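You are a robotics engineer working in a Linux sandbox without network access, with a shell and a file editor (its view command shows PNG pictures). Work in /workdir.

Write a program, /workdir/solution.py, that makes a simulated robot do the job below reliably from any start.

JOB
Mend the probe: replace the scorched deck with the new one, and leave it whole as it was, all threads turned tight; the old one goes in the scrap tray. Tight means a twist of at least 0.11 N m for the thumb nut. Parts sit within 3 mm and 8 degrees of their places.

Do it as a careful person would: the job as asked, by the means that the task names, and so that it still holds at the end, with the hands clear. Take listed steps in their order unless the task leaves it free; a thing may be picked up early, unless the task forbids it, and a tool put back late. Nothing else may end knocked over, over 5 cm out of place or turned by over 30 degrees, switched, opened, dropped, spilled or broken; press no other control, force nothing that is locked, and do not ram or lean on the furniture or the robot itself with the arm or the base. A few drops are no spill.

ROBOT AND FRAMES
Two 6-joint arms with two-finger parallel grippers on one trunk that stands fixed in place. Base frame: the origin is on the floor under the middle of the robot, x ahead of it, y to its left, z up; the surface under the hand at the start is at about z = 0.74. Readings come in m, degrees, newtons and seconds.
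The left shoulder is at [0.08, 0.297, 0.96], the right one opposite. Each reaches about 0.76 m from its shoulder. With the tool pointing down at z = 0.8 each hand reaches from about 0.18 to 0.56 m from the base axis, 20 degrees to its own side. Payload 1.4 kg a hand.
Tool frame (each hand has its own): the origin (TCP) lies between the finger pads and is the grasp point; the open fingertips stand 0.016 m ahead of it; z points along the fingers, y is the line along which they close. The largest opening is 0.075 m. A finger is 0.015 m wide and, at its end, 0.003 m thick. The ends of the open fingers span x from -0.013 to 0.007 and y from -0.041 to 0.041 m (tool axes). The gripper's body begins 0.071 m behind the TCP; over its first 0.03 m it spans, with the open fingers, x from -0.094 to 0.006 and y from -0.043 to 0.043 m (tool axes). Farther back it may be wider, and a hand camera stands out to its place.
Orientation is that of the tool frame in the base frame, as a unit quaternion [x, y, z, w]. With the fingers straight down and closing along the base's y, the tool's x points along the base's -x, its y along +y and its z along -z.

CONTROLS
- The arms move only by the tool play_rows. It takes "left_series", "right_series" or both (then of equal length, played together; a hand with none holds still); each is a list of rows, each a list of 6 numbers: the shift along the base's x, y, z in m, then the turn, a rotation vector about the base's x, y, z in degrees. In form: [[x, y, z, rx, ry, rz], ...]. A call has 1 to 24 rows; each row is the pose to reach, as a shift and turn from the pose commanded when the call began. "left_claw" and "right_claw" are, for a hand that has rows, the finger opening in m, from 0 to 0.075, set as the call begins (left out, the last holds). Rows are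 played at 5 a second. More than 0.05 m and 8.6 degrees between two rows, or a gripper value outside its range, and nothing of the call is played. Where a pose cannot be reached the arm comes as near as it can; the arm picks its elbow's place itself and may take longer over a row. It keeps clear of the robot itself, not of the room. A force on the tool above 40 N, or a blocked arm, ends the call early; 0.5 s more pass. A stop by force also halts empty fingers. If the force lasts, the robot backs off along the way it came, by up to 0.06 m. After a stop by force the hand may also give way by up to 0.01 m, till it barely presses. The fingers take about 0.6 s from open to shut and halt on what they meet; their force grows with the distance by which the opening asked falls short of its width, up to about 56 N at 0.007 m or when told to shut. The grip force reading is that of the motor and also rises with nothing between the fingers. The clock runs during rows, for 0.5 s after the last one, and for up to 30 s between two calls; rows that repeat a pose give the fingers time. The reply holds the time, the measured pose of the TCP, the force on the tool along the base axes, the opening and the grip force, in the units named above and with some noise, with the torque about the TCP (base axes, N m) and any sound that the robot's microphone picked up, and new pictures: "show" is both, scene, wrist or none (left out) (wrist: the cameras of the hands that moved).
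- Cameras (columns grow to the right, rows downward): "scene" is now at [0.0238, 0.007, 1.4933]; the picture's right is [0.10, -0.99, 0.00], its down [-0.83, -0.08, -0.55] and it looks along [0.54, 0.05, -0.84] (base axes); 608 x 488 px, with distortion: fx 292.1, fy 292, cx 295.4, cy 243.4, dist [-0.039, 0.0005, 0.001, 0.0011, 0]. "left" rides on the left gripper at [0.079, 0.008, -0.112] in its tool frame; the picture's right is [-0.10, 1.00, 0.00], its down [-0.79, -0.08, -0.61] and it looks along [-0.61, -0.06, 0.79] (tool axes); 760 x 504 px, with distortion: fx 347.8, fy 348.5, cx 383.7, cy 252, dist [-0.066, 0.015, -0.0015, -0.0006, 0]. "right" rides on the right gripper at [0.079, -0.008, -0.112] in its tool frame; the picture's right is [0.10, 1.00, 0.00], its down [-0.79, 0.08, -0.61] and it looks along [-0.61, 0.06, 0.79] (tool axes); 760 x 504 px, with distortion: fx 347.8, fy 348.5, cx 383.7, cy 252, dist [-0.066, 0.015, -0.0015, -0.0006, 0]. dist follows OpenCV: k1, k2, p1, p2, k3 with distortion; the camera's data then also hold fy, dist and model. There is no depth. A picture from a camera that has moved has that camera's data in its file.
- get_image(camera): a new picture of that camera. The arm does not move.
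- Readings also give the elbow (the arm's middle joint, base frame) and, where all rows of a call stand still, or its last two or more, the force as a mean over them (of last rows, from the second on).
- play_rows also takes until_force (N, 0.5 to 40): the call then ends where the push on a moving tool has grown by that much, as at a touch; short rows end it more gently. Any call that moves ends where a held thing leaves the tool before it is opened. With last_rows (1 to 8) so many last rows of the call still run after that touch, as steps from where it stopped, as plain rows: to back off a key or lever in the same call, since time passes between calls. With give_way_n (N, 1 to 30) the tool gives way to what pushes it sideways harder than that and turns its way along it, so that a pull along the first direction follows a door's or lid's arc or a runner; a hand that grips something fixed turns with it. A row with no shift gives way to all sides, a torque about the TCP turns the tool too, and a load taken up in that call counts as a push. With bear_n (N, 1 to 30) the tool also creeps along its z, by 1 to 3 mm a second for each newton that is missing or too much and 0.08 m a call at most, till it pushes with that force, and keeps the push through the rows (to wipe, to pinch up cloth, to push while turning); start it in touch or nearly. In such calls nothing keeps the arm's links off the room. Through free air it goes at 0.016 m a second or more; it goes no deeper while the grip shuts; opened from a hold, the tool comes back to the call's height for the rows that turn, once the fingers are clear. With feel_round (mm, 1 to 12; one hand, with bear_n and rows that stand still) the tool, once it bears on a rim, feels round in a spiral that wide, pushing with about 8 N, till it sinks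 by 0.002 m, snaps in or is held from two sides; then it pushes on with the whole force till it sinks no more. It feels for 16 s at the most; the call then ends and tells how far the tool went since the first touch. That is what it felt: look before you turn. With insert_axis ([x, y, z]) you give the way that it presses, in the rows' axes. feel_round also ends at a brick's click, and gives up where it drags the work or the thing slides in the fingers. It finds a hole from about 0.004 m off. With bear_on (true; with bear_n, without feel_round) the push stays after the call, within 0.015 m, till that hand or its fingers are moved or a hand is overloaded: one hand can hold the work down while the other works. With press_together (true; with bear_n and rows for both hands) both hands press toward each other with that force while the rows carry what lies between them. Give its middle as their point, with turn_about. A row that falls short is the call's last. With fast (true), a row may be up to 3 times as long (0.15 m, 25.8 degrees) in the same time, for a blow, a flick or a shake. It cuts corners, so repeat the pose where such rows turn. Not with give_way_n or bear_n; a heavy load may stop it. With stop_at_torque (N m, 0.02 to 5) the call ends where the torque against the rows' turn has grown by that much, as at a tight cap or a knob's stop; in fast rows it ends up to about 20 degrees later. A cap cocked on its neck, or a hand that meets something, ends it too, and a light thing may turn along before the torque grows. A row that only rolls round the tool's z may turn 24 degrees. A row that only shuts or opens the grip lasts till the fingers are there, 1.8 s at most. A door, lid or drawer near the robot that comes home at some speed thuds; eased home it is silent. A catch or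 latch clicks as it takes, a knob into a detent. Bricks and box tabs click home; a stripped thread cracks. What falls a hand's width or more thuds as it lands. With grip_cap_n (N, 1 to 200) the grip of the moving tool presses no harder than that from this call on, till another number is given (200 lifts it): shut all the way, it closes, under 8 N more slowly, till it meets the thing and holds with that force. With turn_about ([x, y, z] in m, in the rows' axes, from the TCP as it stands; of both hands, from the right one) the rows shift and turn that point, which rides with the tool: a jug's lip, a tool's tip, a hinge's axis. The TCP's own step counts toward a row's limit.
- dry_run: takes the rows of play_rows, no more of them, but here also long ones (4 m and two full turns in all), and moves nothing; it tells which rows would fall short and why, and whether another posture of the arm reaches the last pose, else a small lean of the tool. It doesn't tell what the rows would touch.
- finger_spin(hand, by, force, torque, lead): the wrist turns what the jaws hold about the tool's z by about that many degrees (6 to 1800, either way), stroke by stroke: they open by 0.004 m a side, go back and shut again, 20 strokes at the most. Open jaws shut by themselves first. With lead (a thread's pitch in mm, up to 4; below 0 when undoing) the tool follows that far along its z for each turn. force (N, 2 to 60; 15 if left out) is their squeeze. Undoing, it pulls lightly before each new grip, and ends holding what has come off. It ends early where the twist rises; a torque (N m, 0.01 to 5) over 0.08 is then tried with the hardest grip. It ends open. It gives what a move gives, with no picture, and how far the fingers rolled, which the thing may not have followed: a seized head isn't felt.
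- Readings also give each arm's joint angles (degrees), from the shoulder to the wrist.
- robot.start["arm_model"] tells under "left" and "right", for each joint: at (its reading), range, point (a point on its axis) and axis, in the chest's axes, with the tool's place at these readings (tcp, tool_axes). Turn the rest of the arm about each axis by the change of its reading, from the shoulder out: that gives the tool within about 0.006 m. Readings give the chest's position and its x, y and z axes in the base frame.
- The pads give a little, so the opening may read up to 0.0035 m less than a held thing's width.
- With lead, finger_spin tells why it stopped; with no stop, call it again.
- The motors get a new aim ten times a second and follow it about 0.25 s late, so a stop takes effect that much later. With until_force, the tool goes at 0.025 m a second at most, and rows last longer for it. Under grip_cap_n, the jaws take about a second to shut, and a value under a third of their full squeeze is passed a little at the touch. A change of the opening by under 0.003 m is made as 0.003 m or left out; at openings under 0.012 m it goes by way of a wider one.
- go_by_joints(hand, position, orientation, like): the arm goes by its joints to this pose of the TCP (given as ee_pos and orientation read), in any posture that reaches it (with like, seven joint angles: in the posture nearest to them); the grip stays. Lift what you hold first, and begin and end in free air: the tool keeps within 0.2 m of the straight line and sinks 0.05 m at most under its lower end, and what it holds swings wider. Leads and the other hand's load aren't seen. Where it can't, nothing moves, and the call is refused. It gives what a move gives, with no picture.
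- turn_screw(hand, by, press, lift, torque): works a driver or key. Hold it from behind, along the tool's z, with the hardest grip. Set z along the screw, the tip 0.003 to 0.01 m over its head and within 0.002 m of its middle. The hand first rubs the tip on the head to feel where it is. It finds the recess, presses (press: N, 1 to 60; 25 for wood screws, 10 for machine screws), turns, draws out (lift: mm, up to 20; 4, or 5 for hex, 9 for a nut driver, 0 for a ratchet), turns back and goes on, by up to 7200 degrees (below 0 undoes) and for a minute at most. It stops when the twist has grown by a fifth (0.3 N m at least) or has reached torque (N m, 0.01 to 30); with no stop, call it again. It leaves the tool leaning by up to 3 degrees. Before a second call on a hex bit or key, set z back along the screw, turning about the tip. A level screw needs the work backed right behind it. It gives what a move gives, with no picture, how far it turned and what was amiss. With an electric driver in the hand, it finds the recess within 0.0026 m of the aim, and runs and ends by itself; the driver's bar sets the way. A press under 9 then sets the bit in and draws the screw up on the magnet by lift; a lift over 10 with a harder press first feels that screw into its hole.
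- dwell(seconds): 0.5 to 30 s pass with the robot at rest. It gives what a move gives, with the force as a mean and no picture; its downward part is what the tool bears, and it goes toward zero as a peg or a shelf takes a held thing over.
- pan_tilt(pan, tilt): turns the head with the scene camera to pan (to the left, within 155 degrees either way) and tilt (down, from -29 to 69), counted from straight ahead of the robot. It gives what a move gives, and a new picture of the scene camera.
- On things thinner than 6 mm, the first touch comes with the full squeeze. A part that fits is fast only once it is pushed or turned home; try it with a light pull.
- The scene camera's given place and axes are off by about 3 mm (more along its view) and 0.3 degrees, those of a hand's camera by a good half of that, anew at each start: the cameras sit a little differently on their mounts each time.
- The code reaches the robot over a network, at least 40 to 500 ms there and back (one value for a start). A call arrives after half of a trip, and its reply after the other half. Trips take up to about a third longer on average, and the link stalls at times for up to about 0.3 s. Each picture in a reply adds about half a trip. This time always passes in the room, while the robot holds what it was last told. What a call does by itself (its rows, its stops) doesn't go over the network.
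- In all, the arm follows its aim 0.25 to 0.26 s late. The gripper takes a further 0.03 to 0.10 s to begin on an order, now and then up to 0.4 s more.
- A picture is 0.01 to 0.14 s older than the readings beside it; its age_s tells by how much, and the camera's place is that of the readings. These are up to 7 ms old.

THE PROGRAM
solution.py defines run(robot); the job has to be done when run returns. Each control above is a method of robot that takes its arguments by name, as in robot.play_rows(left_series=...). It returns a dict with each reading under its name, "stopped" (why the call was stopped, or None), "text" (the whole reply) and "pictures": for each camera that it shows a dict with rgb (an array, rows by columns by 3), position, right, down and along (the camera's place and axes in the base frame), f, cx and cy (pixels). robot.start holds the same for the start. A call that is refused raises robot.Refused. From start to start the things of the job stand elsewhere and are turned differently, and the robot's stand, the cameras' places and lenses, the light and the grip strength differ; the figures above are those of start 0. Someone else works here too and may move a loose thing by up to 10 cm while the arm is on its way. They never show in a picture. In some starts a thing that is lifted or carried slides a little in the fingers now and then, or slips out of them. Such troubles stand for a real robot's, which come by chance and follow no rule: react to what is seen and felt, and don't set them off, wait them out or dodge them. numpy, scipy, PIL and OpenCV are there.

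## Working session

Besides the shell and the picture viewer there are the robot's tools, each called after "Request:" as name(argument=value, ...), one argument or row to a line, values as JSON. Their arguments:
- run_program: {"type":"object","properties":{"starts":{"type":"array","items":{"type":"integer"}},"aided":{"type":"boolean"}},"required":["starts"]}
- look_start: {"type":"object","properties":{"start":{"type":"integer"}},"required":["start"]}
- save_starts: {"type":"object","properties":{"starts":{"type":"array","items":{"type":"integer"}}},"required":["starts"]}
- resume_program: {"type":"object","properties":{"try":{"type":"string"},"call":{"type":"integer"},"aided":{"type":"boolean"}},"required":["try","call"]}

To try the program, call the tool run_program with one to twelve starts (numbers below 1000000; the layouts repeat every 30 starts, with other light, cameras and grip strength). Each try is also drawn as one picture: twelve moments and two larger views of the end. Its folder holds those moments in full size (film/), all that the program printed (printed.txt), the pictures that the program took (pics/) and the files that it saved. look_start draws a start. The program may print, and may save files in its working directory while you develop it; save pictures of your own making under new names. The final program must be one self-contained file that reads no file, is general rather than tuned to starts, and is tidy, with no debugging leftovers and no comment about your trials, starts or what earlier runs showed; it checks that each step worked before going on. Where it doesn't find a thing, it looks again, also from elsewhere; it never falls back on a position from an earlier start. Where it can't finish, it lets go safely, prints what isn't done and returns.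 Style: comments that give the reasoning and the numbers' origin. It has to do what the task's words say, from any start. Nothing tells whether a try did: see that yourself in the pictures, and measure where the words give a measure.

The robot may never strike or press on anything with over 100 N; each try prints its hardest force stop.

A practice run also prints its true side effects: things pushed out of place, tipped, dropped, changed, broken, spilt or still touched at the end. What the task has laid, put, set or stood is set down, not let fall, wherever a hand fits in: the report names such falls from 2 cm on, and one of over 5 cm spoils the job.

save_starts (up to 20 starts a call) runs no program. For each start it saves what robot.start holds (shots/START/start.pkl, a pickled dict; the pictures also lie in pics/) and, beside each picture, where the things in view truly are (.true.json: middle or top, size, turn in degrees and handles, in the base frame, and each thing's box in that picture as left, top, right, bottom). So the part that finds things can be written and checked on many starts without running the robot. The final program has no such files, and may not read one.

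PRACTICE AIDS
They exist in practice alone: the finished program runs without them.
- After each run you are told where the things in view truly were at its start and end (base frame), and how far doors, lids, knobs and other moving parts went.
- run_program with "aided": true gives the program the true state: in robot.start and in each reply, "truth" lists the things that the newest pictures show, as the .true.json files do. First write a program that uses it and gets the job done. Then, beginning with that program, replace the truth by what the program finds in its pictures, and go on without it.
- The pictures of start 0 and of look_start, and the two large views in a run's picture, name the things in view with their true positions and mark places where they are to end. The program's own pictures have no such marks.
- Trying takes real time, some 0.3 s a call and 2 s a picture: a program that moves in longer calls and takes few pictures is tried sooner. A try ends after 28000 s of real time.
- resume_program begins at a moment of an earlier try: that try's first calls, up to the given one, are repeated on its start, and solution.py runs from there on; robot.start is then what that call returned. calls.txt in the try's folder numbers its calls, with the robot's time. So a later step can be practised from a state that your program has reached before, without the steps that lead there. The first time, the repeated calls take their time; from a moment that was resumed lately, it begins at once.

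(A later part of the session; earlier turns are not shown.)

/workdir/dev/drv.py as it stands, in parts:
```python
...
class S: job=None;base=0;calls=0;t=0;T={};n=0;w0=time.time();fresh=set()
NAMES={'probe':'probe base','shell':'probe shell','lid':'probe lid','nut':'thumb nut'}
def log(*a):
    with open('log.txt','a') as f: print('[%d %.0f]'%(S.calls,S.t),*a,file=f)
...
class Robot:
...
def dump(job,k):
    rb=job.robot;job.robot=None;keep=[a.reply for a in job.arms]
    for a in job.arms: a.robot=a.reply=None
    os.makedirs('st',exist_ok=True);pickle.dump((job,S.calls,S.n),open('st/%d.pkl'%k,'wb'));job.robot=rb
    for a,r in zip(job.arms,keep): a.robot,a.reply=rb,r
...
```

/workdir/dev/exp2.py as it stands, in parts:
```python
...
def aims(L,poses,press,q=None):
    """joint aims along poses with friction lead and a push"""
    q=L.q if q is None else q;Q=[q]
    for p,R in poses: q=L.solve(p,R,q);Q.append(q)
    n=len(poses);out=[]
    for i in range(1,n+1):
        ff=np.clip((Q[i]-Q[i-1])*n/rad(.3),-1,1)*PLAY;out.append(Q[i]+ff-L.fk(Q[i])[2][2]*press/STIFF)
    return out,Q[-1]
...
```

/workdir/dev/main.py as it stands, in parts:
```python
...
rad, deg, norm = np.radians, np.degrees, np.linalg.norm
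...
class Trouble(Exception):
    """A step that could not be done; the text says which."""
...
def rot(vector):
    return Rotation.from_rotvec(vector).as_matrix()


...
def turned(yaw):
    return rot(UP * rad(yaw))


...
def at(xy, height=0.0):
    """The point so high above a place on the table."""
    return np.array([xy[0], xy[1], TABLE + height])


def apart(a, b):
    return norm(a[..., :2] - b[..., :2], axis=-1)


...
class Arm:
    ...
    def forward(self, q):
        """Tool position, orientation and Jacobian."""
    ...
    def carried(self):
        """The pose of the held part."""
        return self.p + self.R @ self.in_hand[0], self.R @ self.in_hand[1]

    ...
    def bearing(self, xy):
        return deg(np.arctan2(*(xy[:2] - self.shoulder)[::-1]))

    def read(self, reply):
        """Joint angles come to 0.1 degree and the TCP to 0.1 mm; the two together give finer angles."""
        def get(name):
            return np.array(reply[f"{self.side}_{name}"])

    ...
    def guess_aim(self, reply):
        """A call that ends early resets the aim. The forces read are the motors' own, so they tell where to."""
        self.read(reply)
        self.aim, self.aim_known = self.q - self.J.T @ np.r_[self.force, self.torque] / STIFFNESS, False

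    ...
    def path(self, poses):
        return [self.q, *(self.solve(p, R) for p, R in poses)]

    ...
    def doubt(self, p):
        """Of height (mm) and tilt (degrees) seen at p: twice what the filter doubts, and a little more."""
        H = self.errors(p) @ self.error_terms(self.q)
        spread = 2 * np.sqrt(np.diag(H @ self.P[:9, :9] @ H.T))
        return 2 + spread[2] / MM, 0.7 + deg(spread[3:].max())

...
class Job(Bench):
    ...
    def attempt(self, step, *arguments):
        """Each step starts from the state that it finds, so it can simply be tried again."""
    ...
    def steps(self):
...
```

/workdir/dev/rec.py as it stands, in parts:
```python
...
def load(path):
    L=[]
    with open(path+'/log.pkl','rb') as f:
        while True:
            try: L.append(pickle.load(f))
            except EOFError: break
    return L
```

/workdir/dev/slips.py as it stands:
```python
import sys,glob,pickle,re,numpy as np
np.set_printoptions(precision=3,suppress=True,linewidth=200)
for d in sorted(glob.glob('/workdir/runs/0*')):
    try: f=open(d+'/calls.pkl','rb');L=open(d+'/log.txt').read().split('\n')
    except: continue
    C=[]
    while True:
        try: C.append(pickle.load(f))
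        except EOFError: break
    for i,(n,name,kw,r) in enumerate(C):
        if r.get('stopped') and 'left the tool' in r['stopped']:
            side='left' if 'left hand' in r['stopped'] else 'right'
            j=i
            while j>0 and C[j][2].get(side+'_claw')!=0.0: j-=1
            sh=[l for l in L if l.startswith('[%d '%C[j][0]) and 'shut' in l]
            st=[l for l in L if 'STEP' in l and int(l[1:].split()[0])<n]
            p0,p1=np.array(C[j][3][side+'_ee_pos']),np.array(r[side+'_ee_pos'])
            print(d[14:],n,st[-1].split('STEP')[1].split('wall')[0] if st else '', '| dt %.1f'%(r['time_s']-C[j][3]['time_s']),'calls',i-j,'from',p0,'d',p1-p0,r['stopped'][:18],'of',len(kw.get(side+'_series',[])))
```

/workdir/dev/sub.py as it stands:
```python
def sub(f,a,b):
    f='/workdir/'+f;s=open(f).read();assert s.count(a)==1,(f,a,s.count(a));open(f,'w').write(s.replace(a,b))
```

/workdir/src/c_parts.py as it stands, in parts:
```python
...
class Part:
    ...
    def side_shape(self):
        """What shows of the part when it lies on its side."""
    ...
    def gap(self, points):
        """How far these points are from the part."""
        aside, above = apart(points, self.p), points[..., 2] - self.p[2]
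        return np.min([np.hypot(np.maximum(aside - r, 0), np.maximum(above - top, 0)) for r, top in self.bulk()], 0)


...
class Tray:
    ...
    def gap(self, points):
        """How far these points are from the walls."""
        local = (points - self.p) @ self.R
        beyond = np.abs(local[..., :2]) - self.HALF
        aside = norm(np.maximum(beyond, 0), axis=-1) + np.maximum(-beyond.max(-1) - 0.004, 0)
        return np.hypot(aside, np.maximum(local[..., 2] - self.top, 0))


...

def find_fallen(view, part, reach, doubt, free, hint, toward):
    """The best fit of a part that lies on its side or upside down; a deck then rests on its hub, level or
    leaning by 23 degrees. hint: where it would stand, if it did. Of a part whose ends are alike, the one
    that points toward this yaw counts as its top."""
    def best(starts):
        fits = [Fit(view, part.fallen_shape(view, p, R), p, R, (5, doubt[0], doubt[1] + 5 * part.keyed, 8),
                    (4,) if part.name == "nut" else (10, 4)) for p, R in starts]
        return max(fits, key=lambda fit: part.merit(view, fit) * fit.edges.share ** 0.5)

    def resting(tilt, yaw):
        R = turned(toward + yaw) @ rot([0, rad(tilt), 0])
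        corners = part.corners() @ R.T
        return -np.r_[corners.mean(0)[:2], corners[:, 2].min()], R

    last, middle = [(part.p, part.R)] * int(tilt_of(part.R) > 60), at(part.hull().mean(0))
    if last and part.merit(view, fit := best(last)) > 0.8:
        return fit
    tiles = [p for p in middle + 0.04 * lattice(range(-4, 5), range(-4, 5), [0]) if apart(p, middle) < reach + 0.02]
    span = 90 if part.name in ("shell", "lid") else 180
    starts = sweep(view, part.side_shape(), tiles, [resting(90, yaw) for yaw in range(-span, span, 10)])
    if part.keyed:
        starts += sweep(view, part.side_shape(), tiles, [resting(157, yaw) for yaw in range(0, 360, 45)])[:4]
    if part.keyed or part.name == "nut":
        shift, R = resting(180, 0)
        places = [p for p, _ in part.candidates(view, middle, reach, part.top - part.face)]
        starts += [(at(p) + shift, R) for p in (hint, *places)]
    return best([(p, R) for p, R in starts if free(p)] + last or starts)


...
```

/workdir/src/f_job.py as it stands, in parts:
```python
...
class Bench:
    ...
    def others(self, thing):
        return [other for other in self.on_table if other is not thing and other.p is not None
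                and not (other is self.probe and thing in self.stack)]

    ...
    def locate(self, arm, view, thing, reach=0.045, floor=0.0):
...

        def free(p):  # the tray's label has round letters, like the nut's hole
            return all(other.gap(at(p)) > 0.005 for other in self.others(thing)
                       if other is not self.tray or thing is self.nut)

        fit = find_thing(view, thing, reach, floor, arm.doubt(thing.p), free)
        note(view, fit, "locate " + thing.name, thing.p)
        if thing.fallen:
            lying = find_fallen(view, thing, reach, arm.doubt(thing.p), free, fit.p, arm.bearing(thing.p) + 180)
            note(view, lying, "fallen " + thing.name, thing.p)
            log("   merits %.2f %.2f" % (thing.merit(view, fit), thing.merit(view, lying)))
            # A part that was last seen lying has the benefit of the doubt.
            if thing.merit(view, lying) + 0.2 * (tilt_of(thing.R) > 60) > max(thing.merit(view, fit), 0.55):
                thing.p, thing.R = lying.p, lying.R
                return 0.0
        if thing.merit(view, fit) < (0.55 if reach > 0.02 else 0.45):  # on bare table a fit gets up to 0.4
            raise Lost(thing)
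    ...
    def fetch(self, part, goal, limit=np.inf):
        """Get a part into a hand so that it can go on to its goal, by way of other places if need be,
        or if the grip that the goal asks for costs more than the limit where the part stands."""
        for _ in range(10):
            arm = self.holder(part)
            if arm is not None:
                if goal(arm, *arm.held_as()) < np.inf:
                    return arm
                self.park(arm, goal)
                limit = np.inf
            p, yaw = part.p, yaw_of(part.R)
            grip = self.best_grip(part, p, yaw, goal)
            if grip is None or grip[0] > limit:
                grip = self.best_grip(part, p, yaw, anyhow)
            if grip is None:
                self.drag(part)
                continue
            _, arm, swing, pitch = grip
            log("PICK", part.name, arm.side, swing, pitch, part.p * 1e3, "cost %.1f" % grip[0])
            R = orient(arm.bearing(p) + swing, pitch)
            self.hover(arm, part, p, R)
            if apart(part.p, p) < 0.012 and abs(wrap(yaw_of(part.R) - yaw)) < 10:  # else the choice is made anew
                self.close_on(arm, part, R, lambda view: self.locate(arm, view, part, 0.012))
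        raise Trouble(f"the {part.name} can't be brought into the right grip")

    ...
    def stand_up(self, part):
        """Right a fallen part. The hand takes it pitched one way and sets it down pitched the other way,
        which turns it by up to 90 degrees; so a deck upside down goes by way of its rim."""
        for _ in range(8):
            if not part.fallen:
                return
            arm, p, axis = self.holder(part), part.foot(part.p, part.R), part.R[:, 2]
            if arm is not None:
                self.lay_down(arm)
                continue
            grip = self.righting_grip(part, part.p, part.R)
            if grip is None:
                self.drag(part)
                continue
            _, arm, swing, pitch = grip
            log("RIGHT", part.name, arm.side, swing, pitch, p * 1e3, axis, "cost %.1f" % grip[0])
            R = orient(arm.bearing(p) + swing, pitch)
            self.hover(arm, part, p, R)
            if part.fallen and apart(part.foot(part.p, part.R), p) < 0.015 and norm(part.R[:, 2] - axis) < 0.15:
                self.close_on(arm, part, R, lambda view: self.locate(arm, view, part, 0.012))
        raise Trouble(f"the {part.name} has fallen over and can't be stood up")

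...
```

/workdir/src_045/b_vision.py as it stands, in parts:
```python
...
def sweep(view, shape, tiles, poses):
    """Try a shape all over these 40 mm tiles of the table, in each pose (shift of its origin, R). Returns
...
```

```bash
cd /workdir && for d in runs/04[1-5]_*; do t=$(grep -c Trouble $d/printed.txt); if [ $t -gt 0 ]; then echo "== $d"; grep -v "^Done\|^The nut has" $d/printed.txt | cut -c1-130 | uniq -c; fi; done
```

```text
== runs/041_start2011
      1 Trouble: the left arm was stopped: stopped in row 6 (left hand): the held thing left the tool; the commanded pose is now the measu
      1 Trouble: the left arm was stopped: stopped in row 5 (left hand): the held thing left the tool; the commanded pose is now the measu
== runs/041_start2013
      1 Trouble: the scorched deck is not where it was
== runs/041_start2014
      1 Trouble: the left arm was stopped: stopped in row 5 (left hand): the held thing left the tool; the commanded pose is now the measu
== runs/041_start2018
      1 Trouble: the left arm was stopped: stopped in row 16 (left hand): the held thing left the tool; the commanded pose is now the meas
== runs/042_start2020
      5 Trouble: the fingers missed the new deck
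== runs/042_start2021
      1 Trouble: the fingers may have caught the shell too
== runs/042_start2022
      1 Trouble: the probe comes up with the nut
== runs/042_start2024
      1 Trouble: the nut does not follow the thread
== runs/042_start2028
      1 Trouble: the probe is not where it was
== runs/042_start2029
      1 Trouble: the probe comes up with the nut
== runs/043_start2020
      2 Trouble: the fingers missed the new deck
== runs/043_start2022
      1 Trouble: the left arm was stopped: stopped in row 7 (left hand): the held thing left the tool; the commanded pose is now the measu
== runs/044_start2032
      1 Trouble: the left arm was stopped: stopped in row 5 (left hand): the held thing left the tool; the commanded pose is now the measu
== runs/045_start2041
      1 Trouble: the left arm was stopped: stopped in row 12 (left hand): the held thing left the tool; the commanded pose is now the meas
      5 Trouble: the shell has fallen over and can't be stood up
      1 Not done: could not take off the shell (the shell has fallen over and can't be stood up), nor what comes after it.
== runs/045_start2042
      1 Trouble: the left arm was stopped: stopped in row 13 (left hand): the held thing left the tool; the commanded pose is now the meas
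== runs/045_start2043
      1 Trouble: the left arm was stopped: stopped in row 4 (left hand): the held thing left the tool; the commanded pose is now the measu
```

```bash
cd /workdir && python3 dev/slips.py | cut -c1-190
```

```text
022_start13 215  14 put on the new deck  | dt 58.5 calls 21 from [0.353 0.286 0.757] d [-0.053  0.015  0.236] stopped in row 5 ( of 5
026_start16 189  15 put on the camera deck  | dt 3.7 calls 1 from [ 0.36  -0.201  0.757] d [-0.002 -0.003  0.159] stopped in row 6 ( of 6
026_start16 457  22 tighten the nut  | dt 0.0 calls 0 from [ 0.348 -0.217  0.947] d [0. 0. 0.] stopped in row 4 ( of 8
027_start4 65  6 take off the nut  | dt 6.9 calls 4 from [0.316 0.178 0.875] d [-0.004 -0.111 -0.054] stopped in row 9 ( of 11
027_start6 163  10 take off the compass deck  | dt 9.9 calls 5 from [0.342 0.27  0.822] d [ 0.161  0.06  -0.047] stopped in row 16  of 16
028_start4 91  8 take off the shell  | dt 5.9 calls 3 from [0.314 0.18  0.835] d [-0.001  0.     0.069] stopped in row 6 ( of 6
028_start9 399  22 tighten the nut  | dt 1.6 calls 1 from [0.317 0.205 0.872] d [-0.     0.001  0.049] stopped in row 5 ( of 10
029_start15 104  8 take off the shell  | dt 3.8 calls 2 from [0.337 0.257 0.833] d [-0.     0.001  0.039] stopped in row 6 ( of 6
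029_start17 310  18 put on the shell  | dt 3.0 calls 1 from [0.388 0.093 0.806] d [ 0.001 -0.     0.12 ] stopped in row 5 ( of 6
029_start20 75  6 take off the nut  | dt 7.4 calls 4 from [0.327 0.303 0.875] d [ 0.032 -0.086 -0.1  ] stopped in row 10  of 10
035_start28 143  6 take off the nut | dt 8.4 calls 2 from [0.372 0.083 0.76 ] d [-0.005 -0.009  0.059] stopped in row 24  of 24
036_start17 82  6 take off the nut  | dt 7.3 calls 4 from [0.31  0.169 0.874] d [ 0.001  0.1   -0.098] stopped in row 11  of 11
036_start29 76  7 take off the lid  | dt 7.3 calls 4 from [0.347 0.32  0.86 ] d [-0.076  0.09  -0.046] stopped in row 9 ( of 11
043_start2022 292  21 tighten the nut  | dt 2.4 calls 1 from [0.365 0.307 0.871] d [0.004 0.    0.083] stopped in row 7 ( of 10
```

```bash
cd /workdir && PYTHONPATH=dev:$PYTHONPATH python3 - <<'E'
from sub import sub
sub('src/c_parts.py','''def find_fallen(view, part, reach, doubt, free, hint, toward):
    """The best fit of a part that lies on its side or upside down; a deck then rests on its hub, level or
    leaning by 23 degrees. hint: where it would stand, if it did. Of a part whose ends are alike, the one
    that points toward this yaw counts as its top."""
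''','''def find_fallen(view, part, reach, doubt, free, hint):
    """The best fit of a part that lies on its side or upside down; a deck then rests on its hub, level or
    leaning by 23 degrees. hint: where it would stand, if it did."""
''')
sub('src/c_parts.py','R = turned(toward + yaw) @ rot([0, rad(tilt), 0])','R = turned(yaw) @ rot([0, rad(tilt), 0])')
sub('src/c_parts.py','''    span = 90 if part.name in ("shell", "lid") else 180
    starts = sweep(view, part.side_shape(), tiles, [resting(90, yaw) for yaw in range(-span, span, 10)])
''','''    alike = part.name in ("shell", "lid")  # their two ends look the same
    starts = sweep(view, part.side_shape(), tiles, [resting(90, yaw) for yaw in range(0, 180 if alike else 360, 10)])
''')
sub('src/c_parts.py','''    return best([(p, R) for p, R in starts if free(p)] + last or starts)
''','''    fit = best([(p, R) for p, R in starts if free(p)] + last or starts)
    # A thing topples top first, away from where it has landed, and stays that way round as it rolls.
    top = part.R[:, 2] if last else (fit.p + part.face / 2 * fit.R[:, 2] - part.p) * [1, 1, 0]
    if alike and fit.R[:, 2] @ top < 0:
        fit.p, fit.R = fit.p + part.face * fit.R[:, 2], fit.R * [1, -1, -1]
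    return fit
''')
sub('src/f_job.py','lying = find_fallen(view, thing, reach, arm.doubt(thing.p), free, fit.p, arm.bearing(thing.p) + 180)','lying = find_fallen(view, thing, reach, arm.doubt(thing.p), free, fit.p)')
sub('src/f_job.py','''        for _ in range(8):
            if not part.fallen:''','''        for _ in range(10):
            if not part.fallen:''')
E
cat > dev/tdrop.py <<'E'
"""practice only: lets a part fall at a random point of its real way, once a step, to exercise the recovery"""
import sys; sys.path.insert(0,'/workdir/dev')
import drv,pickle,numpy as np,traceback,os
from drv import *
class D: armed=False;rng=None;part=None;n=0
plain=Arm.play
def play(self,aims,**kw):
    part=self.held
    if D.armed and part is not None and part.name!='probe' and not part.fallen:
        P=np.array([self.forward(q)[0] for q in [self.aim,*aims]]);far=apart(P[1:],P[0])
        if far.max()>0.04:
            moving=np.flatnonzero(apart(P[1:],P[:-1])>0.006);k=D.rng.choice(moving);f=D.rng.random()
            way=[self.aim,*aims];D.armed=False;D.part=part;D.n+=1
            plain(self,[*aims[:k],way[k]+f*(way[k+1]-way[k])])
            log('DROP',part.name,self.carried()[0]*1e3,'gaps',[(o.name,round(float(o.gap(at(self.carried()[0]))-part.radius)*1e3)) for o in S.job.others(part) if o.gap(at(self.carried()[0]))<part.radius+.02])
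            keep=self.carried()
            plain(self,way[k+1:k+2]*3,opening=min(part.width+0.012,0.075));plain(self,[self.aim]*4,opening=0.0)
            self.guess_aim(self.reply)
            raise Trouble('dropped on purpose')
    return plain(self,aims,**kw)
Arm.play=play
def state(job):
    out=[]
    for p in (job.new,job.old,job.shell,job.lid,job.nut,job.probe,*job.decks):
        t=S.T.get(NAMES.get(p.name,p.name))
        if t and t['tilt']>8: out.append((p.name,t['tilt']))
    return out
def run(robot,chance=1.0,resume=None,last=20):
    M.print=lambda *a:None
    robot=Robot(robot);first=0
    if resume:
        first=resume[1];job,S.calls,S.n=pickle.load(open('/workdir/runs/%s/st/%d.pkl'%resume,'rb'));job.robot=robot
        for a in job.arms: a.robot=robot;a.read(robot.start)
    else: job=Job(robot)
    S.job=job;n=int(os.getcwd().split('start')[-1])
    try:
        for k,(task,*step) in enumerate(job.steps()):
            if k<first: continue
            if k>last: break
            D.rng=np.random.default_rng([n,k]);D.armed=D.rng.random()<chance;D.part=None
            dump(job,k);log('STEP',k,task,'wall %.0f'%(time.time()-S.w0));t=S.t
            try: job.attempt(*step)
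            except Trouble as e: print('FAIL after',D.n,'drops:',k,task,e,state(job));log('FAIL',e);return
            if D.part: log('RESULT',k,D.part.name,'%.0fs'%(S.t-t),state(job))
        print('ok',D.n,'drops',state(job))
    except Exception: log(traceback.format_exc());print(traceback.format_exc()[-600:])
E
./build.sh; cat > solution.py <<'E'
import sys; sys.path.insert(0,'/workdir/dev'); import tdrop
def run(robot): tdrop.run(robot,last=19)
E
grep -n "def sweep" -A32 src/b_vision.py
```

```text
223:def sweep(view, shape, tiles, poses):
224-    """Try a shape all over these 40 mm tiles of the table, in each pose (shift of its origin, R). Returns
225-    the ten in which its outline runs best along the picture's edges."""
226-    sharp = view.img - cv2.GaussianBlur(view.img, (0, 0), 3)  # rid of the soft edges of shadows
227-    field = cv2.GaussianBlur(edge_field(sharp) * (1 - view.blocked[..., None]), (0, 0), 1.5)
228-    field[[0, -1]] = field[:, [0, -1]] = 0
229-    shifts, found = MM * lattice(range(-18, 19, 4), range(-18, 19, 4), [0]), []
230-    for tile in tiles:
231-        for shift, R in poses:
232-            points, tangents, _ = shape.outline((view.t - tile - shift) @ R, 0.005)
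233-            points = tile + shift + points @ R.T
234-            angle = 2 * np.arctan2(*(view.px(points + MM * tangents @ R.T) - view.px(points)).T)
235-            edges = view.sample(view.px(points + shifts[:, None]), field)
236-            score = -(edges * np.c_[np.cos(angle), np.sin(angle)]).sum(-1).mean(-1)
237-            found.append((score.max(), tile + shift + shifts[score.argmax()], R))
238-    return [(p, R) for _, p, R in sorted(found, key=lambda one: -one[0])[:10]]
239-
240-
241-def find_discs(view, xy, reach, radius, height, hue):
242-    """Places within reach of xy where a level disc of this radius and hue may be: the best few."""
243-    cell = max(0.001, 0.7 * norm(view.t - at(xy, height)) / view.K[0, 0])
244-    points, colours, seen = view.from_above(xy, reach + 1.5 * radius, height, cell)
245-    n = int(1.4 * radius / cell)
246-    dx, dy = np.mgrid[-n:n + 1, -n:n + 1] * cell
247-    r = np.hypot(dx, dy)
248-
249-    def mean(image, kernel, factor=1.0):
250-        kernel = (kernel * factor / kernel.sum()).astype(np.float32)
251-        return cv2.filter2D((image * seen).astype(np.float32), -1, kernel, borderType=cv2.BORDER_CONSTANT)
252-
253-    field, rim, angle = edge_field(colours), np.exp(-0.5 * ((r - radius) / cell) ** 2), 2 * np.arctan2(dy, dx)
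254-    score = mean(field[..., 0], rim, np.cos(angle)) + mean(field[..., 1], rim, np.sin(angle))
255-    if hue is not None:
```

Request:
run_program(
  starts=[3000,3001,3002,3003,3004,3005],
  aided=true,
)

```text
start 3000: the program ran to its end; ended at 417 s after 170 calls; force stops 0; side effects: probe shell is still touched; picture: runs/048_start3000/film.png
truly, at the start (base frame, m): probe base middle [0.528, 0.15, 0.802], turned -118.0 degrees; new deck middle [0.526, -0.16, 0.749], turned 144.0 degrees; camera deck middle [0.528, 0.15, 0.797], turned -118.0 degrees; compass deck middle [0.528, 0.15, 0.815], turned -118.0 degrees; radio deck middle [0.528, 0.15, 0.833], turned -118.0 degrees; probe shell middle [0.528, 0.15, 0.806], turned -118.0 degrees; probe lid middle [0.528, 0.15, 0.847], turned -118.0 degrees; thumb nut middle [0.528, 0.15, 0.859], turned -118.0 degrees; scorched deck middle [0.528, 0.15, 0.779], turned -118.0 degrees; scrap tray top [0.446, 0.022, 0.744], turned 11.0 degrees; scrap tray middle [0.446, 0.022, 0.752], turned 11.0 degrees; main spar middle [0.64, 0.397, 0.759], turned 0.0 degrees; rear spar middle [0.64, 0.433, 0.758], turned 0.0 degrees; servo rib middle [0.568, 0.494, 0.761], turned -90.0 degrees; spar rest middle [0.64, 0.415, 0.747], turned 0.0 degrees
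truly, at the end (base frame, m): probe base middle [0.333, 0.219, 0.802], turned -116.0 degrees; new deck middle [0.315, 0.075, 0.749], turned 8.0 degrees; camera deck middle [0.332, 0.219, 0.797], turned -116.0 degrees; compass deck middle [0.332, 0.219, 0.815], turned -116.0 degrees; radio deck middle [0.333, 0.22, 0.833], turned -118.0 degrees; probe shell middle [0.287, 0.521, 0.776], turned -168.0 degrees; probe lid middle [0.349, 0.294, 0.745], turned -101.0 degrees; thumb nut middle [0.299, 0.306, 0.747], turned -172.0 degrees; scorched deck middle [0.332, 0.219, 0.779], turned -116.0 degrees; scrap tray top [0.446, 0.022, 0.744], turned 11.0 degrees; wing rib middle [0.567, 0.547, 0.76], turned -90.0 degrees; servo rib middle [0.568, 0.494, 0.761], turned -90.0 degrees; wing rib middle [0.572, 0.584, 0.762], turned -90.0 degrees; wing rib middle [0.564, 0.621, 0.759], turned -90.0 degrees; rib holder middle [0.572, 0.555, 0.748], turned -90.0 degrees; rear spar middle [0.64, 0.433, 0.758], turned 0.0 degrees
FAIL after 4 drops: 8 take off the shell something lies where the shell was to go [('shell', 180)]

start 3001: the program ran to its end; ended at 376 s after 154 calls; force stops 0; side effects: none; picture: runs/048_start3001/film.png
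truly, at the start (base frame, m): probe base middle [0.52, 0.193, 0.802], turned -100.0 degrees; new deck middle [0.492, 0.113, 0.749], turned 103.0 degrees; camera deck middle [0.52, 0.193, 0.797], turned -100.0 degrees; compass deck middle [0.52, 0.193, 0.815], turned -100.0 degrees; radio deck middle [0.52, 0.193, 0.833], turned -100.0 degrees; probe shell middle [0.52, 0.193, 0.806], turned -100.0 degrees; probe lid middle [0.52, 0.193, 0.847], turned -100.0 degrees; thumb nut middle [0.52, 0.193, 0.859], turned -100.0 degrees; scorched deck middle [0.52, 0.193, 0.779], turned -100.0 degrees; scrap tray top [0.55, -0.04, 0.744], turned -90.0 degrees; main spar middle [0.54, 0.447, 0.759], turned 0.0 degrees; rear spar middle [0.54, 0.483, 0.758], turned 0.0 degrees; spar rest middle [0.54, 0.465, 0.747], turned 0.0 degrees; servo rib middle [0.468, 0.544, 0.761], turned -90.0 degrees; scrap tray middle [0.55, -0.04, 0.752], turned -90.0 degrees; wing rib middle [0.467, 0.597, 0.76], turned -90.0 degrees
truly, at the end (base frame, m): 
FAIL after 4 drops: 8 take off the shell the shell is nowhere to be seen on the table []

start 3002: the program ran to its end; ended at 438 s after 174 calls; force stops 0; side effects: none; picture: runs/048_start3002/film.png
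truly, at the start (base frame, m): probe base middle [0.448, 0.146, 0.802], turned -61.0 degrees; new deck middle [0.73, 0.268, 0.749], turned -3.0 degrees; camera deck middle [0.448, 0.146, 0.797], turned -61.0 degrees; compass deck middle [0.448, 0.146, 0.815], turned -61.0 degrees; radio deck middle [0.448, 0.146, 0.833], turned -61.0 degrees; probe shell middle [0.448, 0.146, 0.806], turned -61.0 degrees; probe lid middle [0.448, 0.146, 0.847], turned -61.0 degrees; thumb nut middle [0.448, 0.146, 0.859], turned -61.0 degrees; scorched deck middle [0.448, 0.146, 0.779], turned -61.0 degrees; scrap tray top [0.697, 0.062, 0.744], turned 48.0 degrees
truly, at the end (base frame, m): probe base middle [0.35, 0.231, 0.802], turned -59.0 degrees; camera deck middle [0.35, 0.231, 0.797], turned -58.0 degrees; compass deck middle [0.35, 0.231, 0.815], turned -58.0 degrees; radio deck middle [0.35, 0.231, 0.833], turned -59.0 degrees; probe shell middle [0.351, 0.231, 0.806], turned 23.0 degrees; probe lid middle [0.415, 0.165, 0.745], turned -66.0 degrees; thumb nut middle [0.364, 0.173, 0.747], turned -138.0 degrees; scorched deck middle [0.35, 0.231, 0.779], turned -58.0 degrees
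FAIL after 4 drops: 8 take off the shell no hand can get at the shell []

start 3003: the program ran to its end; ended at 405 s after 184 calls; force stops 0; side effects: none; picture: runs/048_start3003/film.png
truly, at the start (base frame, m): probe base middle [0.484, 0.186, 0.802], turned -134.0 degrees; new deck middle [0.36, -0.079, 0.749], turned 55.0 degrees; camera deck middle [0.484, 0.186, 0.797], turned -134.0 degrees; compass deck middle [0.484, 0.186, 0.815], turned -134.0 degrees; radio deck middle [0.484, 0.186, 0.833], turned -134.0 degrees; probe shell middle [0.484, 0.186, 0.806], turned -134.0 degrees; probe lid middle [0.484, 0.186, 0.847], turned -134.0 degrees; thumb nut middle [0.484, 0.186, 0.859], turned -134.0 degrees; scorched deck middle [0.484, 0.186, 0.779], turned -134.0 degrees; scrap tray top [0.55, -0.09, 0.744], turned -90.0 degrees; scrap tray middle [0.55, -0.09, 0.752], turned -90.0 degrees; main spar middle [0.54, 0.397, 0.759], turned 0.0 degrees; rear spar middle [0.54, 0.433, 0.758], turned 0.0 degrees; servo rib middle [0.468, 0.494, 0.761], turned -90.0 degrees; spar rest middle [0.54, 0.415, 0.747], turned 0.0 degrees; wing rib middle [0.467, 0.547, 0.76], turned -90.0 degrees
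truly, at the end (base frame, m): probe base middle [0.334, 0.229, 0.802], turned -134.0 degrees; new deck middle [0.364, 0.025, 0.749], turned 63.0 degrees; camera deck middle [0.558, 0.367, 0.749], turned 29.0 degrees; compass deck middle [0.3, 0.135, 0.749], turned -150.0 degrees; radio deck middle [0.491, 0.253, 0.749], turned 49.0 degrees; probe shell middle [0.382, 0.171, 0.776], turned -141.0 degrees; probe lid middle [0.309, 0.342, 0.745], turned -109.0 degrees; thumb nut middle [0.34, 0.177, 0.747], turned 134.0 degrees; scorched deck middle [0.334, 0.229, 0.779], turned -133.0 degrees; scrap tray top [0.55, -0.09, 0.744], turned -90.0 degrees; main spar middle [0.54, 0.398, 0.759], turned 0.0 degrees; rear spar middle [0.54, 0.433, 0.758], turned 0.0 degrees; spar rest middle [0.54, 0.415, 0.747], turned 0.0 degrees; servo rib middle [0.468, 0.494, 0.761], turned -90.0 degrees; scrap tray middle [0.55, -0.09, 0.752], turned -90.0 degrees; wing rib middle [0.467, 0.547, 0.76], turned -90.0 degrees
FAIL after 7 drops: 11 take off the camera deck no hand can get at the camera deck []

start 3004: the program ran to its end; ended at 405 s after 157 calls; force stops 0; side effects: none; picture: runs/048_start3004/film.png
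truly, at the start (base frame, m): probe base middle [0.494, 0.092, 0.802], turned -41.0 degrees; new deck middle [0.502, 0.2, 0.749], turned -144.0 degrees; camera deck middle [0.494, 0.092, 0.797], turned -41.0 degrees; compass deck middle [0.494, 0.092, 0.815], turned -41.0 degrees; radio deck middle [0.494, 0.092, 0.833], turned -41.0 degrees; probe shell middle [0.494, 0.092, 0.806], turned -41.0 degrees; probe lid middle [0.494, 0.092, 0.847], turned -41.0 degrees; thumb nut middle [0.494, 0.092, 0.859], turned -41.0 degrees; scorched deck middle [0.494, 0.092, 0.779], turned -41.0 degrees; scrap tray top [0.46, -0.069, 0.744], turned -82.0 degrees; scrap tray middle [0.46, -0.069, 0.752], turned -82.0 degrees; main spar middle [0.64, 0.397, 0.759], turned 0.0 degrees; rear spar middle [0.64, 0.433, 0.758], turned 0.0 degrees; servo rib middle [0.568, 0.494, 0.761], turned -90.0 degrees
truly, at the end (base frame, m): probe base middle [0.331, 0.198, 0.802], turned -32.0 degrees; new deck middle [0.502, 0.2, 0.749], turned -144.0 degrees; camera deck middle [0.331, 0.198, 0.797], turned -32.0 degrees; compass deck middle [0.331, 0.198, 0.815], turned -29.0 degrees; probe shell middle [0.294, -0.039, 0.776], turned 85.0 degrees; probe lid middle [0.361, 0.069, 0.745], turned -38.0 degrees; thumb nut middle [0.339, 0.156, 0.747], turned 171.0 degrees; scorched deck middle [0.33, 0.198, 0.779], turned -32.0 degrees; scrap tray top [0.46, -0.069, 0.744], turned -82.0 degrees; scrap tray middle [0.46, -0.069, 0.752], turned -82.0 degrees
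FAIL after 4 drops: 9 take off the radio deck no hand can get at the radio deck [('shell', 180)]

start 3005: the program ran to its end; ended at 1268 s after 619 calls; force stops 0; side effects: probe burnt was dropped, not set down; picture: runs/048_start3005/film.png
truly, at the start (base frame, m): probe base middle [0.532, 0.266, 0.802], turned -140.0 degrees; new deck middle [0.679, 0.249, 0.749], turned -4.0 degrees; camera deck middle [0.532, 0.266, 0.797], turned -140.0 degrees; compass deck middle [0.532, 0.266, 0.815], turned -140.0 degrees; radio deck middle [0.532, 0.266, 0.833], turned -140.0 degrees; probe shell middle [0.532, 0.266, 0.806], turned -140.0 degrees; probe lid middle [0.532, 0.266, 0.847], turned -140.0 degrees; thumb nut middle [0.532, 0.266, 0.859], turned -140.0 degrees; scorched deck middle [0.532, 0.266, 0.779], turned -140.0 degrees; scrap tray top [0.7, 0.06, 0.744], turned -90.0 degrees; main spar middle [0.69, 0.547, 0.759], turned 0.0 degrees
truly, at the end (base frame, m): probe base middle [0.331, 0.245, 0.802], turned -137.0 degrees; new deck middle [0.332, 0.245, 0.779], turned -136.0 degrees; camera deck middle [0.331, 0.245, 0.797], turned -136.0 degrees; compass deck middle [0.331, 0.245, 0.815], turned -138.0 degrees; radio deck middle [0.332, 0.245, 0.833], turned -137.0 degrees; probe shell middle [0.332, 0.245, 0.806], turned 63.0 degrees; probe lid middle [0.39, 0.246, 0.745], turned -149.0 degrees; thumb nut middle [0.339, 0.055, 0.753], turned 99.0 degrees; scorched deck middle [0.32, 0.028, 0.749], turned -171.0 degrees; scrap tray top [0.7, 0.06, 0.744], turned -90.0 degrees; scrap tray middle [0.7, 0.06, 0.752], turned -90.0 degrees; main spar middle [0.69, 0.547, 0.759], turned 0.0 degrees; rear spar middle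 [0.69, 0.583, 0.758], turned 0.0 degrees
FAIL after 15 drops: 19 put on the nut the nut is not where it was [('shell', 180), ('nut', 144)]
```

```bash
cd /workdir && cp dev/release_045.py solution.py && cat > dev/dl.sh <<'E'
#!/bin/sh
# condensed log of a drop test from step $2 on
sed -n "/STEP $2 /,\$p" /workdir/runs/$1/log.txt | grep -vE "slide|RISE|#[0-9]+ (lid|nut) \[|  off |held " | cut -c1-190 | sed -E 's/ +/ /g; s/ d \[[^]]*\]//; s/([0-9]\.[0-9])[0-9]{3,}/\1/g; s/ share [0-9.]+//' | awk '/merits/{printf "   m %s %s\n", $4,$5; next} {print}'
E
chmod +x dev/dl.sh; for r in 3000 3001 3002 3003 3004 3005; do echo "=== $r"; grep -E "DROP|RESULT|FAIL|TROUBLE" runs/048_start$r/log.txt | grep -v "on purpose" | sed -E 's/ +/ /g' | cut -c1-140 | uniq; done
```

```text
=== 3000
[42 92] DROP new deck [374.03 33.6 890.73] gaps [('scrap tray', -18)]
[50 113] RESULT 5 new deck 41s []
[89 235] DROP nut [298.69 305.8 897.48] gaps []
[96 250] RESULT 6 nut 137s []
[106 268] DROP lid [347.14 289.91 894.02] gaps [('probe', 16), ('nut', 12)]
[113 285] RESULT 7 lid 35s []
[125 308] DROP shell [370.55 189.61 896.17] gaps [('probe', -8)]
[154 382] TROUBLE something lies where the shell was to go
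[158 390] TROUBLE something lies where the shell was to go
[162 400] TROUBLE something lies where the shell was to go
[166 409] TROUBLE something lies where the shell was to go
[170 417] TROUBLE something lies where the shell was to go
[170 417] FAIL something lies where the shell was to go
=== 3001
[8 18] TROUBLE [0.5 0.2 0.89] is out of the left arm's reach
[40 80] DROP new deck [399.45 153.26 896.27] gaps []
[47 93] RESULT 5 new deck 34s []
[86 206] DROP nut [315.21 222.23 896.04] gaps [('probe', 8)]
[94 222] RESULT 6 nut 129s []
[105 241] DROP lid [333.2 288.13 897.67] gaps [('probe', -29)]
[112 256] RESULT 7 lid 34s []
[124 277] DROP shell [341.92 248.24 897.55] gaps [('probe', -29), ('nut', 1)]
[132 300] TROUBLE the shell is nowhere to be seen on the table
[136 315] TROUBLE the shell is not where it was
[143 338] TROUBLE the shell is nowhere to be seen on the table
[147 353] TROUBLE the shell is not where it was
[154 376] TROUBLE the shell is nowhere to be seen on the table
[154 376] FAIL the shell is nowhere to be seen on the table
=== 3002
[32 70] DROP new deck [709.82 282.3 900.3 ] gaps []
[52 111] RESULT 5 new deck 59s []
[93 232] DROP nut [361.76 173.27 896.39] gaps [('probe', 18)]
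[100 245] RESULT 6 nut 134s []
[110 262] DROP lid [370.36 172.85 895.62] gaps [('probe', 3), ('nut', -29)]
[117 275] RESULT 7 lid 30s []
[129 295] DROP shell [353.62 207.93 898.98] gaps [('probe', -29), ('nut', -5), ('lid', 18)]
[138 324] TROUBLE the shell is not where it was
[170 430] TROUBLE no hand can get at the shell
[172 434] TROUBLE no hand can get at the shell
[173 436] TROUBLE no hand can get at the shell
[174 438] TROUBLE no hand can get at the shell
[174 438] FAIL no hand can get at the shell
=== 3003
[32 70] DROP new deck [361.66 24.07 902.94] gaps []
[39 85] RESULT 5 new deck 34s []
[78 200] DROP nut [336.2 177.97 895.64] gaps [('probe', 11)]
[85 214] RESULT 6 nut 128s []
[95 230] DROP lid [308.22 343.42 895.45] gaps []
[102 244] RESULT 7 lid 30s []
[114 264] DROP shell [376.69 173.37 898.98] gaps [('probe', 15), ('nut', -1)]
[121 278] RESULT 8 shell 35s []
[132 295] DROP radio deck [332.7 228.89 897.71] gaps [('probe', -25), ('nut', 14), ('shell', 19)]
[139 312] RESULT 9 radio deck 33s []
[150 330] DROP compass deck [304.12 158.42 894.57] gaps [('nut', 2)]
[158 350] RESULT 10 compass deck 38s []
[171 375] DROP camera deck [354.58 219.23 900.84] gaps [('probe', -25), ('nut', 8), ('shell', -1)]
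[178 390] TROUBLE the camera deck is not where it was
[181 398] TROUBLE no hand can get at the camera deck
[182 400] TROUBLE no hand can get at the camera deck
[183 403] TROUBLE no hand can get at the camera deck
[184 405] TROUBLE no hand can get at the camera deck
[184 405] FAIL no hand can get at the camera deck
=== 3004
[75 221] DROP nut [337.16 157.81 895.81] gaps [('probe', 1)]
[82 236] RESULT 6 nut 170s []
[92 255] DROP lid [337.3 148.26 896.33] gaps [('probe', -6), ('nut', -29)]
[99 271] RESULT 7 lid 35s []
[111 294] DROP shell [319.11 252.45 896.43] gaps [('probe', -4)]
[133 353] RESULT 8 shell 82s [('shell', 180)]
[145 377] DROP radio deck [334.33 228.84 897.81] gaps [('probe', -24)]
[152 395] TROUBLE no hand can get at the radio deck
[154 399] TROUBLE no hand can get at the radio deck
[155 401] TROUBLE no hand can get at the radio deck
[156 403] TROUBLE no hand can get at the radio deck
[157 405] TROUBLE no hand can get at the radio deck
[157 405] FAIL no hand can get at the radio deck
=== 3005
[40 82] DROP new deck [598.39 166.79 915.52] gaps []
[60 122] RESULT 5 new deck 67s []
[98 231] DROP nut [330.51 322.94 896.72] gaps []
[105 246] RESULT 6 nut 124s []
[115 264] DROP lid [461.92 217.93 897.14] gaps []
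[122 280] RESULT 7 lid 34s []
[134 300] DROP shell [338.73 273.32 893.92] gaps [('probe', -29), ('nut', 9)]
[171 387] RESULT 8 shell 107s [('shell', 180)]
[182 406] DROP radio deck [331.78 276.81 894.01] gaps [('probe', -22), ('nut', 9)]
[189 423] RESULT 9 radio deck 36s [('shell', 180)]
[200 442] DROP compass deck [357.96 252.6 899.22] gaps [('probe', -25)]
[207 458] RESULT 10 compass deck 34s [('shell', 180)]
[219 479] DROP camera deck [451.52 130.81 899.5 ] gaps []
[226 496] RESULT 11 camera deck 38s [('shell', 180)]
[238 526] DROP scorched deck [319.7 33.72 868.88] gaps []
[247 541] RESULT 12 scorched deck 46s [('shell', 180)]
[256 562] DROP new deck [329.12 245.57 895.19] gaps [('probe', -25)]
[269 586] TROUBLE the fingers missed the new deck
[299 630] RESULT 13 new deck 88s [('shell', 180)]
[308 645] DROP camera deck [445.46 150.08 900.38] gaps [('lid', 18)]
[340 698] RESULT 14 camera deck 68s [('shell', 180)]
[349 717] DROP compass deck [352.77 244.74 900.1 ] gaps [('probe', -25)]
[393 801] RESULT 15 compass deck 103s [('shell', 180)]
[401 814] DROP radio deck [347.48 354.73 895.76] gaps [('nut', 0)]
[439 882] RESULT 16 radio deck 82s [('shell', 180)]
[446 895] DROP shell [425.3 433.17 889.86] gaps []
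[488 963] RESULT 17 shell 81s [('shell', 180)]
[498 981] DROP lid [339.88 243.1 895.35] gaps [('probe', -29)]
[519 1012] RESULT 18 lid 48s [('shell', 180)]
[528 1032] DROP nut [329.88 208.44 895.15] gaps [('probe', -6)]
[558 1094] TROUBLE something keeps the hand from getting down to the nut
[581 1131] TROUBLE something keeps the hand from getting down to the nut
[603 1208] TROUBLE the nut has fallen over and can't be stood up
[613 1249] TROUBLE the nut is not where it was
[619 1268] TROUBLE the nut is not where it was
[619 1268] FAIL the nut is not where it was
```

```bash
cd /workdir && dev/dl.sh 048_start3000 8 | sed -n '/DROP/,$p' | head -60
```

```text
[125 308] DROP shell [370.55 189.61 896.17] gaps [('probe', -8)]
[127 315] TROUBLE dropped on purpose
[131 321] #93 locate shell [384.1 179. 740.1] tilt 0.1 yaw -4 good 0.00 | true err [-22. -85. 6.] yaw -122 tilt 90
[131 321] #94 fallen shell [376.5 192.9 769. ] tilt 90.5 yaw -76 good 0.35 | true err [-30. -71. 35.] yaw 166 tilt 90
   m 0.00 0.35
[131 321] #95 locate shell [429.5 92.8 740. ] tilt 0.2 yaw -0 good 0.23 | true err [ 23. -171. 6.] yaw -118 tilt 90
[131 321] #96 fallen shell [432.3 225.9 769.3] tilt 91.1 yaw -62 good 0.62 | true err [ 26. -38. 35.] yaw -180 tilt 90
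   m 0.23 0.62
[131 321] RIGHT shell left -54.0 49 [414.95 257.4 713.62] [-0.48 0.88 -0.02] cost 3.3
[132 327] #97 locate shell [436.4 225.8 736.8] tilt 2.3 yaw -62 good 0.29 | true err [ 30. -38. 3.] yaw -180 tilt 90
[132 327] #98 fallen shell [436.7 279.3 768.2] tilt 90.1 yaw 25 good 0.64 | true err [31. 15. 34.] yaw -93 tilt 90
   m 0.29 0.64
[132 327] RIGHT shell left 33.4 0 [404.63 262.94 713.13] [-0.89 -0.45 -0. ] cost 8.2
[134 334] #99 locate shell [448.7 284.9 745. ] tilt 0.3 yaw 25 good 0.17 | true err [43. 21. 11.] yaw -93 tilt 90
[134 334] #100 fallen shell [436.7 278.9 768.3] tilt 89.9 yaw -155 good 0.71 | true err [31. 15. 34.] yaw 87 tilt 90
   m 0.17 0.71
[135 336] #101 locate shell [444.5 282. 744.3] tilt 0.8 yaw -155 good 0.17 | true err [38. 18. 10.] yaw 87 tilt 90
[135 336] #102 fallen shell [436.6 279.3 768.3] tilt 90.0 yaw -6 good 0.72 | true err [31. 15. 34.] yaw -124 tilt 90
   m 0.17 0.72
[137 340] #103 locate shell [438.6 277.8 745.2] tilt 0.3 yaw -6 good 0.22 | true err [33. 14. 11.] yaw -124 tilt 90
[137 340] #104 fallen shell [436.8 280.1 768.3] tilt 90.0 yaw 16 good 0.72 | true err [31. 16. 34.] yaw -102 tilt 90
   m 0.22 0.72
[138 342] shut shell [ 1.79 0.66 -0.51] 0.0
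[138 342] LAY shell left -20 0.1 -89.8 [500. 305. 740.] cost 0.8
[141 350] down [-0.62 -0.54 -0.98] [ 0.8 -0.3 4.4]
[143 352] #107 locate shell [535.3 290.2 739.6] tilt 0.3 yaw 35 good 0.14 | true err [ 34. -14. 6.] yaw -36 tilt 90
[143 352] #108 fallen shell [533.5 290.1 769.2] tilt 90.0 yaw 160 good 0.67 | true err [ 33. -14. 35.] yaw 89 tilt 90
   m 0.14 0.67
[143 352] RIGHT shell left -19.7 49 [499.63 302.27 714.21] [-0.94 0.34 0. ] cost 1.3
[145 359] #109 locate shell [494.2 307.2 737.9] tilt 3.7 yaw -0 good 0.23 | true err [-7. 3. 4.] yaw -71 tilt 90
[145 359] #110 fallen shell [533.8 290.2 767.5] tilt 89.8 yaw 160 good 0.74 | true err [ 33. -14. 33.] yaw 89 tilt 90
   m 0.23 0.74
[146 362] #111 locate shell [544.6 270. 744.9] tilt 2.3 yaw -0 good 0.59 | true err [ 44. -34. 11.] yaw -71 tilt 90
[146 362] #112 fallen shell [533.8 291.7 767.2] tilt 89.7 yaw 160 good 0.84 | true err [ 33. -12. 33.] yaw 89 tilt 90
   m 0.59 0.84
[149 366] #113 locate shell [547.2 286.6 736.5] tilt 4.0 yaw 0 good 0.44 | true err [ 46. -17. 3.] yaw -71 tilt 90
[149 366] #114 fallen shell [533.9 291.6 767.3] tilt 89.7 yaw 160 good 0.89 | true err [ 33. -12. 33.] yaw 89 tilt 90
   m 0.44 0.89
[150 369] shut shell [-0.32 1.29 -0.91] 0.0
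[150 369] LAY shell left 95 -32.0 -40.9 [545. 290. 740.] cost 0.6
[154 382] down [ 3.86 -0.25 21.41] [0.3 1.5 8.4]
[154 382] TROUBLE something lies where the shell was to go
[156 386] LAY shell left 95 -32.0 -40.9 [530. 185. 740.] cost 1.1
[158 390] down [ 1.25 -0.75 21.47] [-0.2 2. 7.6]
[158 390] TROUBLE something lies where the shell was to go
[160 394] LAY shell left 70 -32.0 -40.9 [395. 410. 740.] cost 1.7
[162 400] down [ 1.14 -2.25 21.01] [-0.3 3.3 10.8]
[162 400] TROUBLE something lies where the shell was to go
[164 404] LAY shell left 70 -32.0 -40.9 [395. 515. 740.] cost 0.9
[166 409] down [ 0.12 0.68 20.84] [-2.2 0.1 10.1]
[166 409] TROUBLE something lies where the shell was to go
[168 412] LAY shell left 70 -32.0 -40.9 [290. 515. 740.] cost 0.9
[170 417] down [ 1.05 -1.72 20.09] [-3.3 -0.8 11.6]
[170 417] TROUBLE something lies where the shell was to go
[170 417] FAIL something lies where the shell was to go
```

```bash
cd /workdir && dev/dl.sh 048_start3001 8 | sed -n '/DROP/,$p' | head -22; echo; dev/dl.sh 048_start3002 8 | sed -n '/DROP/,$p' | head -32
```

```text
[124 277] DROP shell [341.92 248.24 897.55] gaps [('probe', -29), ('nut', 1)]
[125 278] !! ['heard: thud'] None
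[126 284] TROUBLE dropped on purpose
[130 289] #95 locate shell [310.6 244. 740.6] tilt 0.4 yaw -0 good 0.20 
[130 289] #96 fallen shell [330.6 235.3 769.3] tilt 90.1 yaw 77 good 0.32 
   m 0.20 0.32
[130 289] #97 locate shell [272.9 105.6 742.3] tilt 0.5 yaw 0 good 0.29 
[130 289] #98 fallen shell [330.6 235.3 769.3] tilt 90.1 yaw 77 good 0.32 
   m 0.29 0.32
[131 294] #99 locate shell [323.2 245. 740.3] tilt 0.4 yaw -6 good 0.34 
[131 294] #100 fallen shell [362.5 239.1 769.4] tilt 90.2 yaw 142 good 0.18 
   m 0.34 0.18
[131 294] #101 locate shell [283. 87.7 739.2] tilt 0.3 yaw -0 good 0.28 
[131 294] #102 fallen shell [345.7 375.7 769.7] tilt 89.9 yaw -11 good 0.18 
   m 0.28 0.18
[132 300] #103 locate shell [334.7 229.8 740.2] tilt 0.0 yaw -6 good 0.05 
[132 300] #104 fallen shell [345.1 168.1 768.8] tilt 90.0 yaw 17 good 0.14 
   m 0.05 0.14
[132 300] #105 locate shell [299.7 125.5 741.2] tilt 0.5 yaw 0 good 0.24 
[132 300] #106 fallen shell [329. 96. 768.7] tilt 89.8 yaw -173 good 0.23 
   m 0.24 0.23
[132 300] TROUBLE the shell is nowhere to be seen on the table

[129 295] DROP shell [353.62 207.93 898.98] gaps [('probe', -29), ('nut', -5), ('lid', 18)]
[131 302] TROUBLE dropped on purpose
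[135 307] #102 locate shell [355.2 200.3 740. ] tilt 0.0 yaw -5 good 0.00 | true err [ -1. -5. -67.] yaw 53 tilt 38
[135 307] #103 fallen shell [388.2 150.6 769.8] tilt 89.9 yaw 28 good 0.39 | true err [ 32. -54. -37.] yaw 86 tilt 38
   m 0.00 0.39
[135 307] #104 locate shell [254.9 158.2 741.1] tilt 0.6 yaw -0 good 0.27 | true err [-101. -47. -66.] yaw 58 tilt 38
[135 307] #105 fallen shell [298.3 198.6 770.1] tilt 89.9 yaw 180 good 0.41 | true err [-58. -6. -37.] yaw -122 tilt 38
   m 0.27 0.41
[136 312] #106 locate shell [350.8 196.9 739.6] tilt 0.1 yaw -5 good 0.33 | true err [ -5. -8. -67.] yaw 53 tilt 38
[136 312] #107 fallen shell [370. 182.8 769. ] tilt 90.1 yaw 6 good 0.22 | true err [ 14. -22. -38.] yaw 64 tilt 38
   m 0.33 0.22
[136 312] #108 locate shell [374.7 151.2 739.1] tilt 0.2 yaw -0 good 0.31 | true err [ 19. -54. -68.] yaw 58 tilt 38
[136 312] #109 fallen shell [292.3 273.8 772.1] tilt 92.3 yaw -2 good 0.38 | true err [-64. 69. -35.] yaw 56 tilt 38
   m 0.31 0.38
[137 319] #110 locate shell [386.3 205.3 739.8] tilt 0.1 yaw -0 good 0.15 | true err [ 30. 0. -67.] yaw 58 tilt 38
[137 319] #111 fallen shell [377. 145.9 768.4] tilt 84.4 yaw -175 good 0.68 | true err [ 21. -59. -39.] yaw -117 tilt 38
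   m 0.15 0.68
[137 319] RIGHT shell left 29.1 27 [341.21 145.92 716.97] [-1. 0. 0.1] cost 10.1
[138 324] #112 locate shell [378.5 162. 739.6] tilt 0.1 yaw -175 good 0.10 | true err [ 28. -69. -30.] yaw 162 tilt 0
[138 324] #113 fallen shell [316.4 89.3 768.8] tilt 89.6 yaw 91 good 0.16 | true err [ -35. -142. -1.] yaw 68 tilt 0
   m 0.10 0.16
[138 324] TROUBLE the shell is not where it was
[141 329] #114 locate shell [377.4 175.3 739.4] tilt 0.1 yaw 0 good 0.41 | true err [ 26. -56. -31.] yaw -23 tilt 0
[141 329] #115 fallen shell [317.9 168.7 768.6] tilt 88.1 yaw 180 good 0.37 | true err [-33. -62. -1.] yaw 157 tilt 0
   m 0.41 0.37
[141 329] RIGHT shell right 115.0 0 [281.9 168.81 714.83] [-1. 0. 0.03] cost 8.2
[144 342] #116 locate shell [296.4 122.2 742.5] tilt 9.1 yaw -0 good 0.21 | true err [ -55. -109. -27.] yaw -23 tilt 0
[144 342] #117 fallen shell [255.3 73.4 768.7] tilt 88.5 yaw 106 good 0.66 | true err [ -96. -158. -1.] yaw 83 tilt 0
   m 0.21 0.66
[144 342] RIGHT shell left -27.2 0 [245.27 108. 714.58] [-0.28 0.96 0.03] cost 10.2
[149 361] #118 locate shell [229.1 38. 739.6] tilt 0.6 yaw 0 good 0.35 | true err [-122. -193. -30.] yaw -23 tilt 0
[149 361] #119 fallen shell [264.6 57.2 768.2] tilt 89.6 yaw -166 good 0.75 | true err [ -86. -174. -2.] yaw 171 tilt 0
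```

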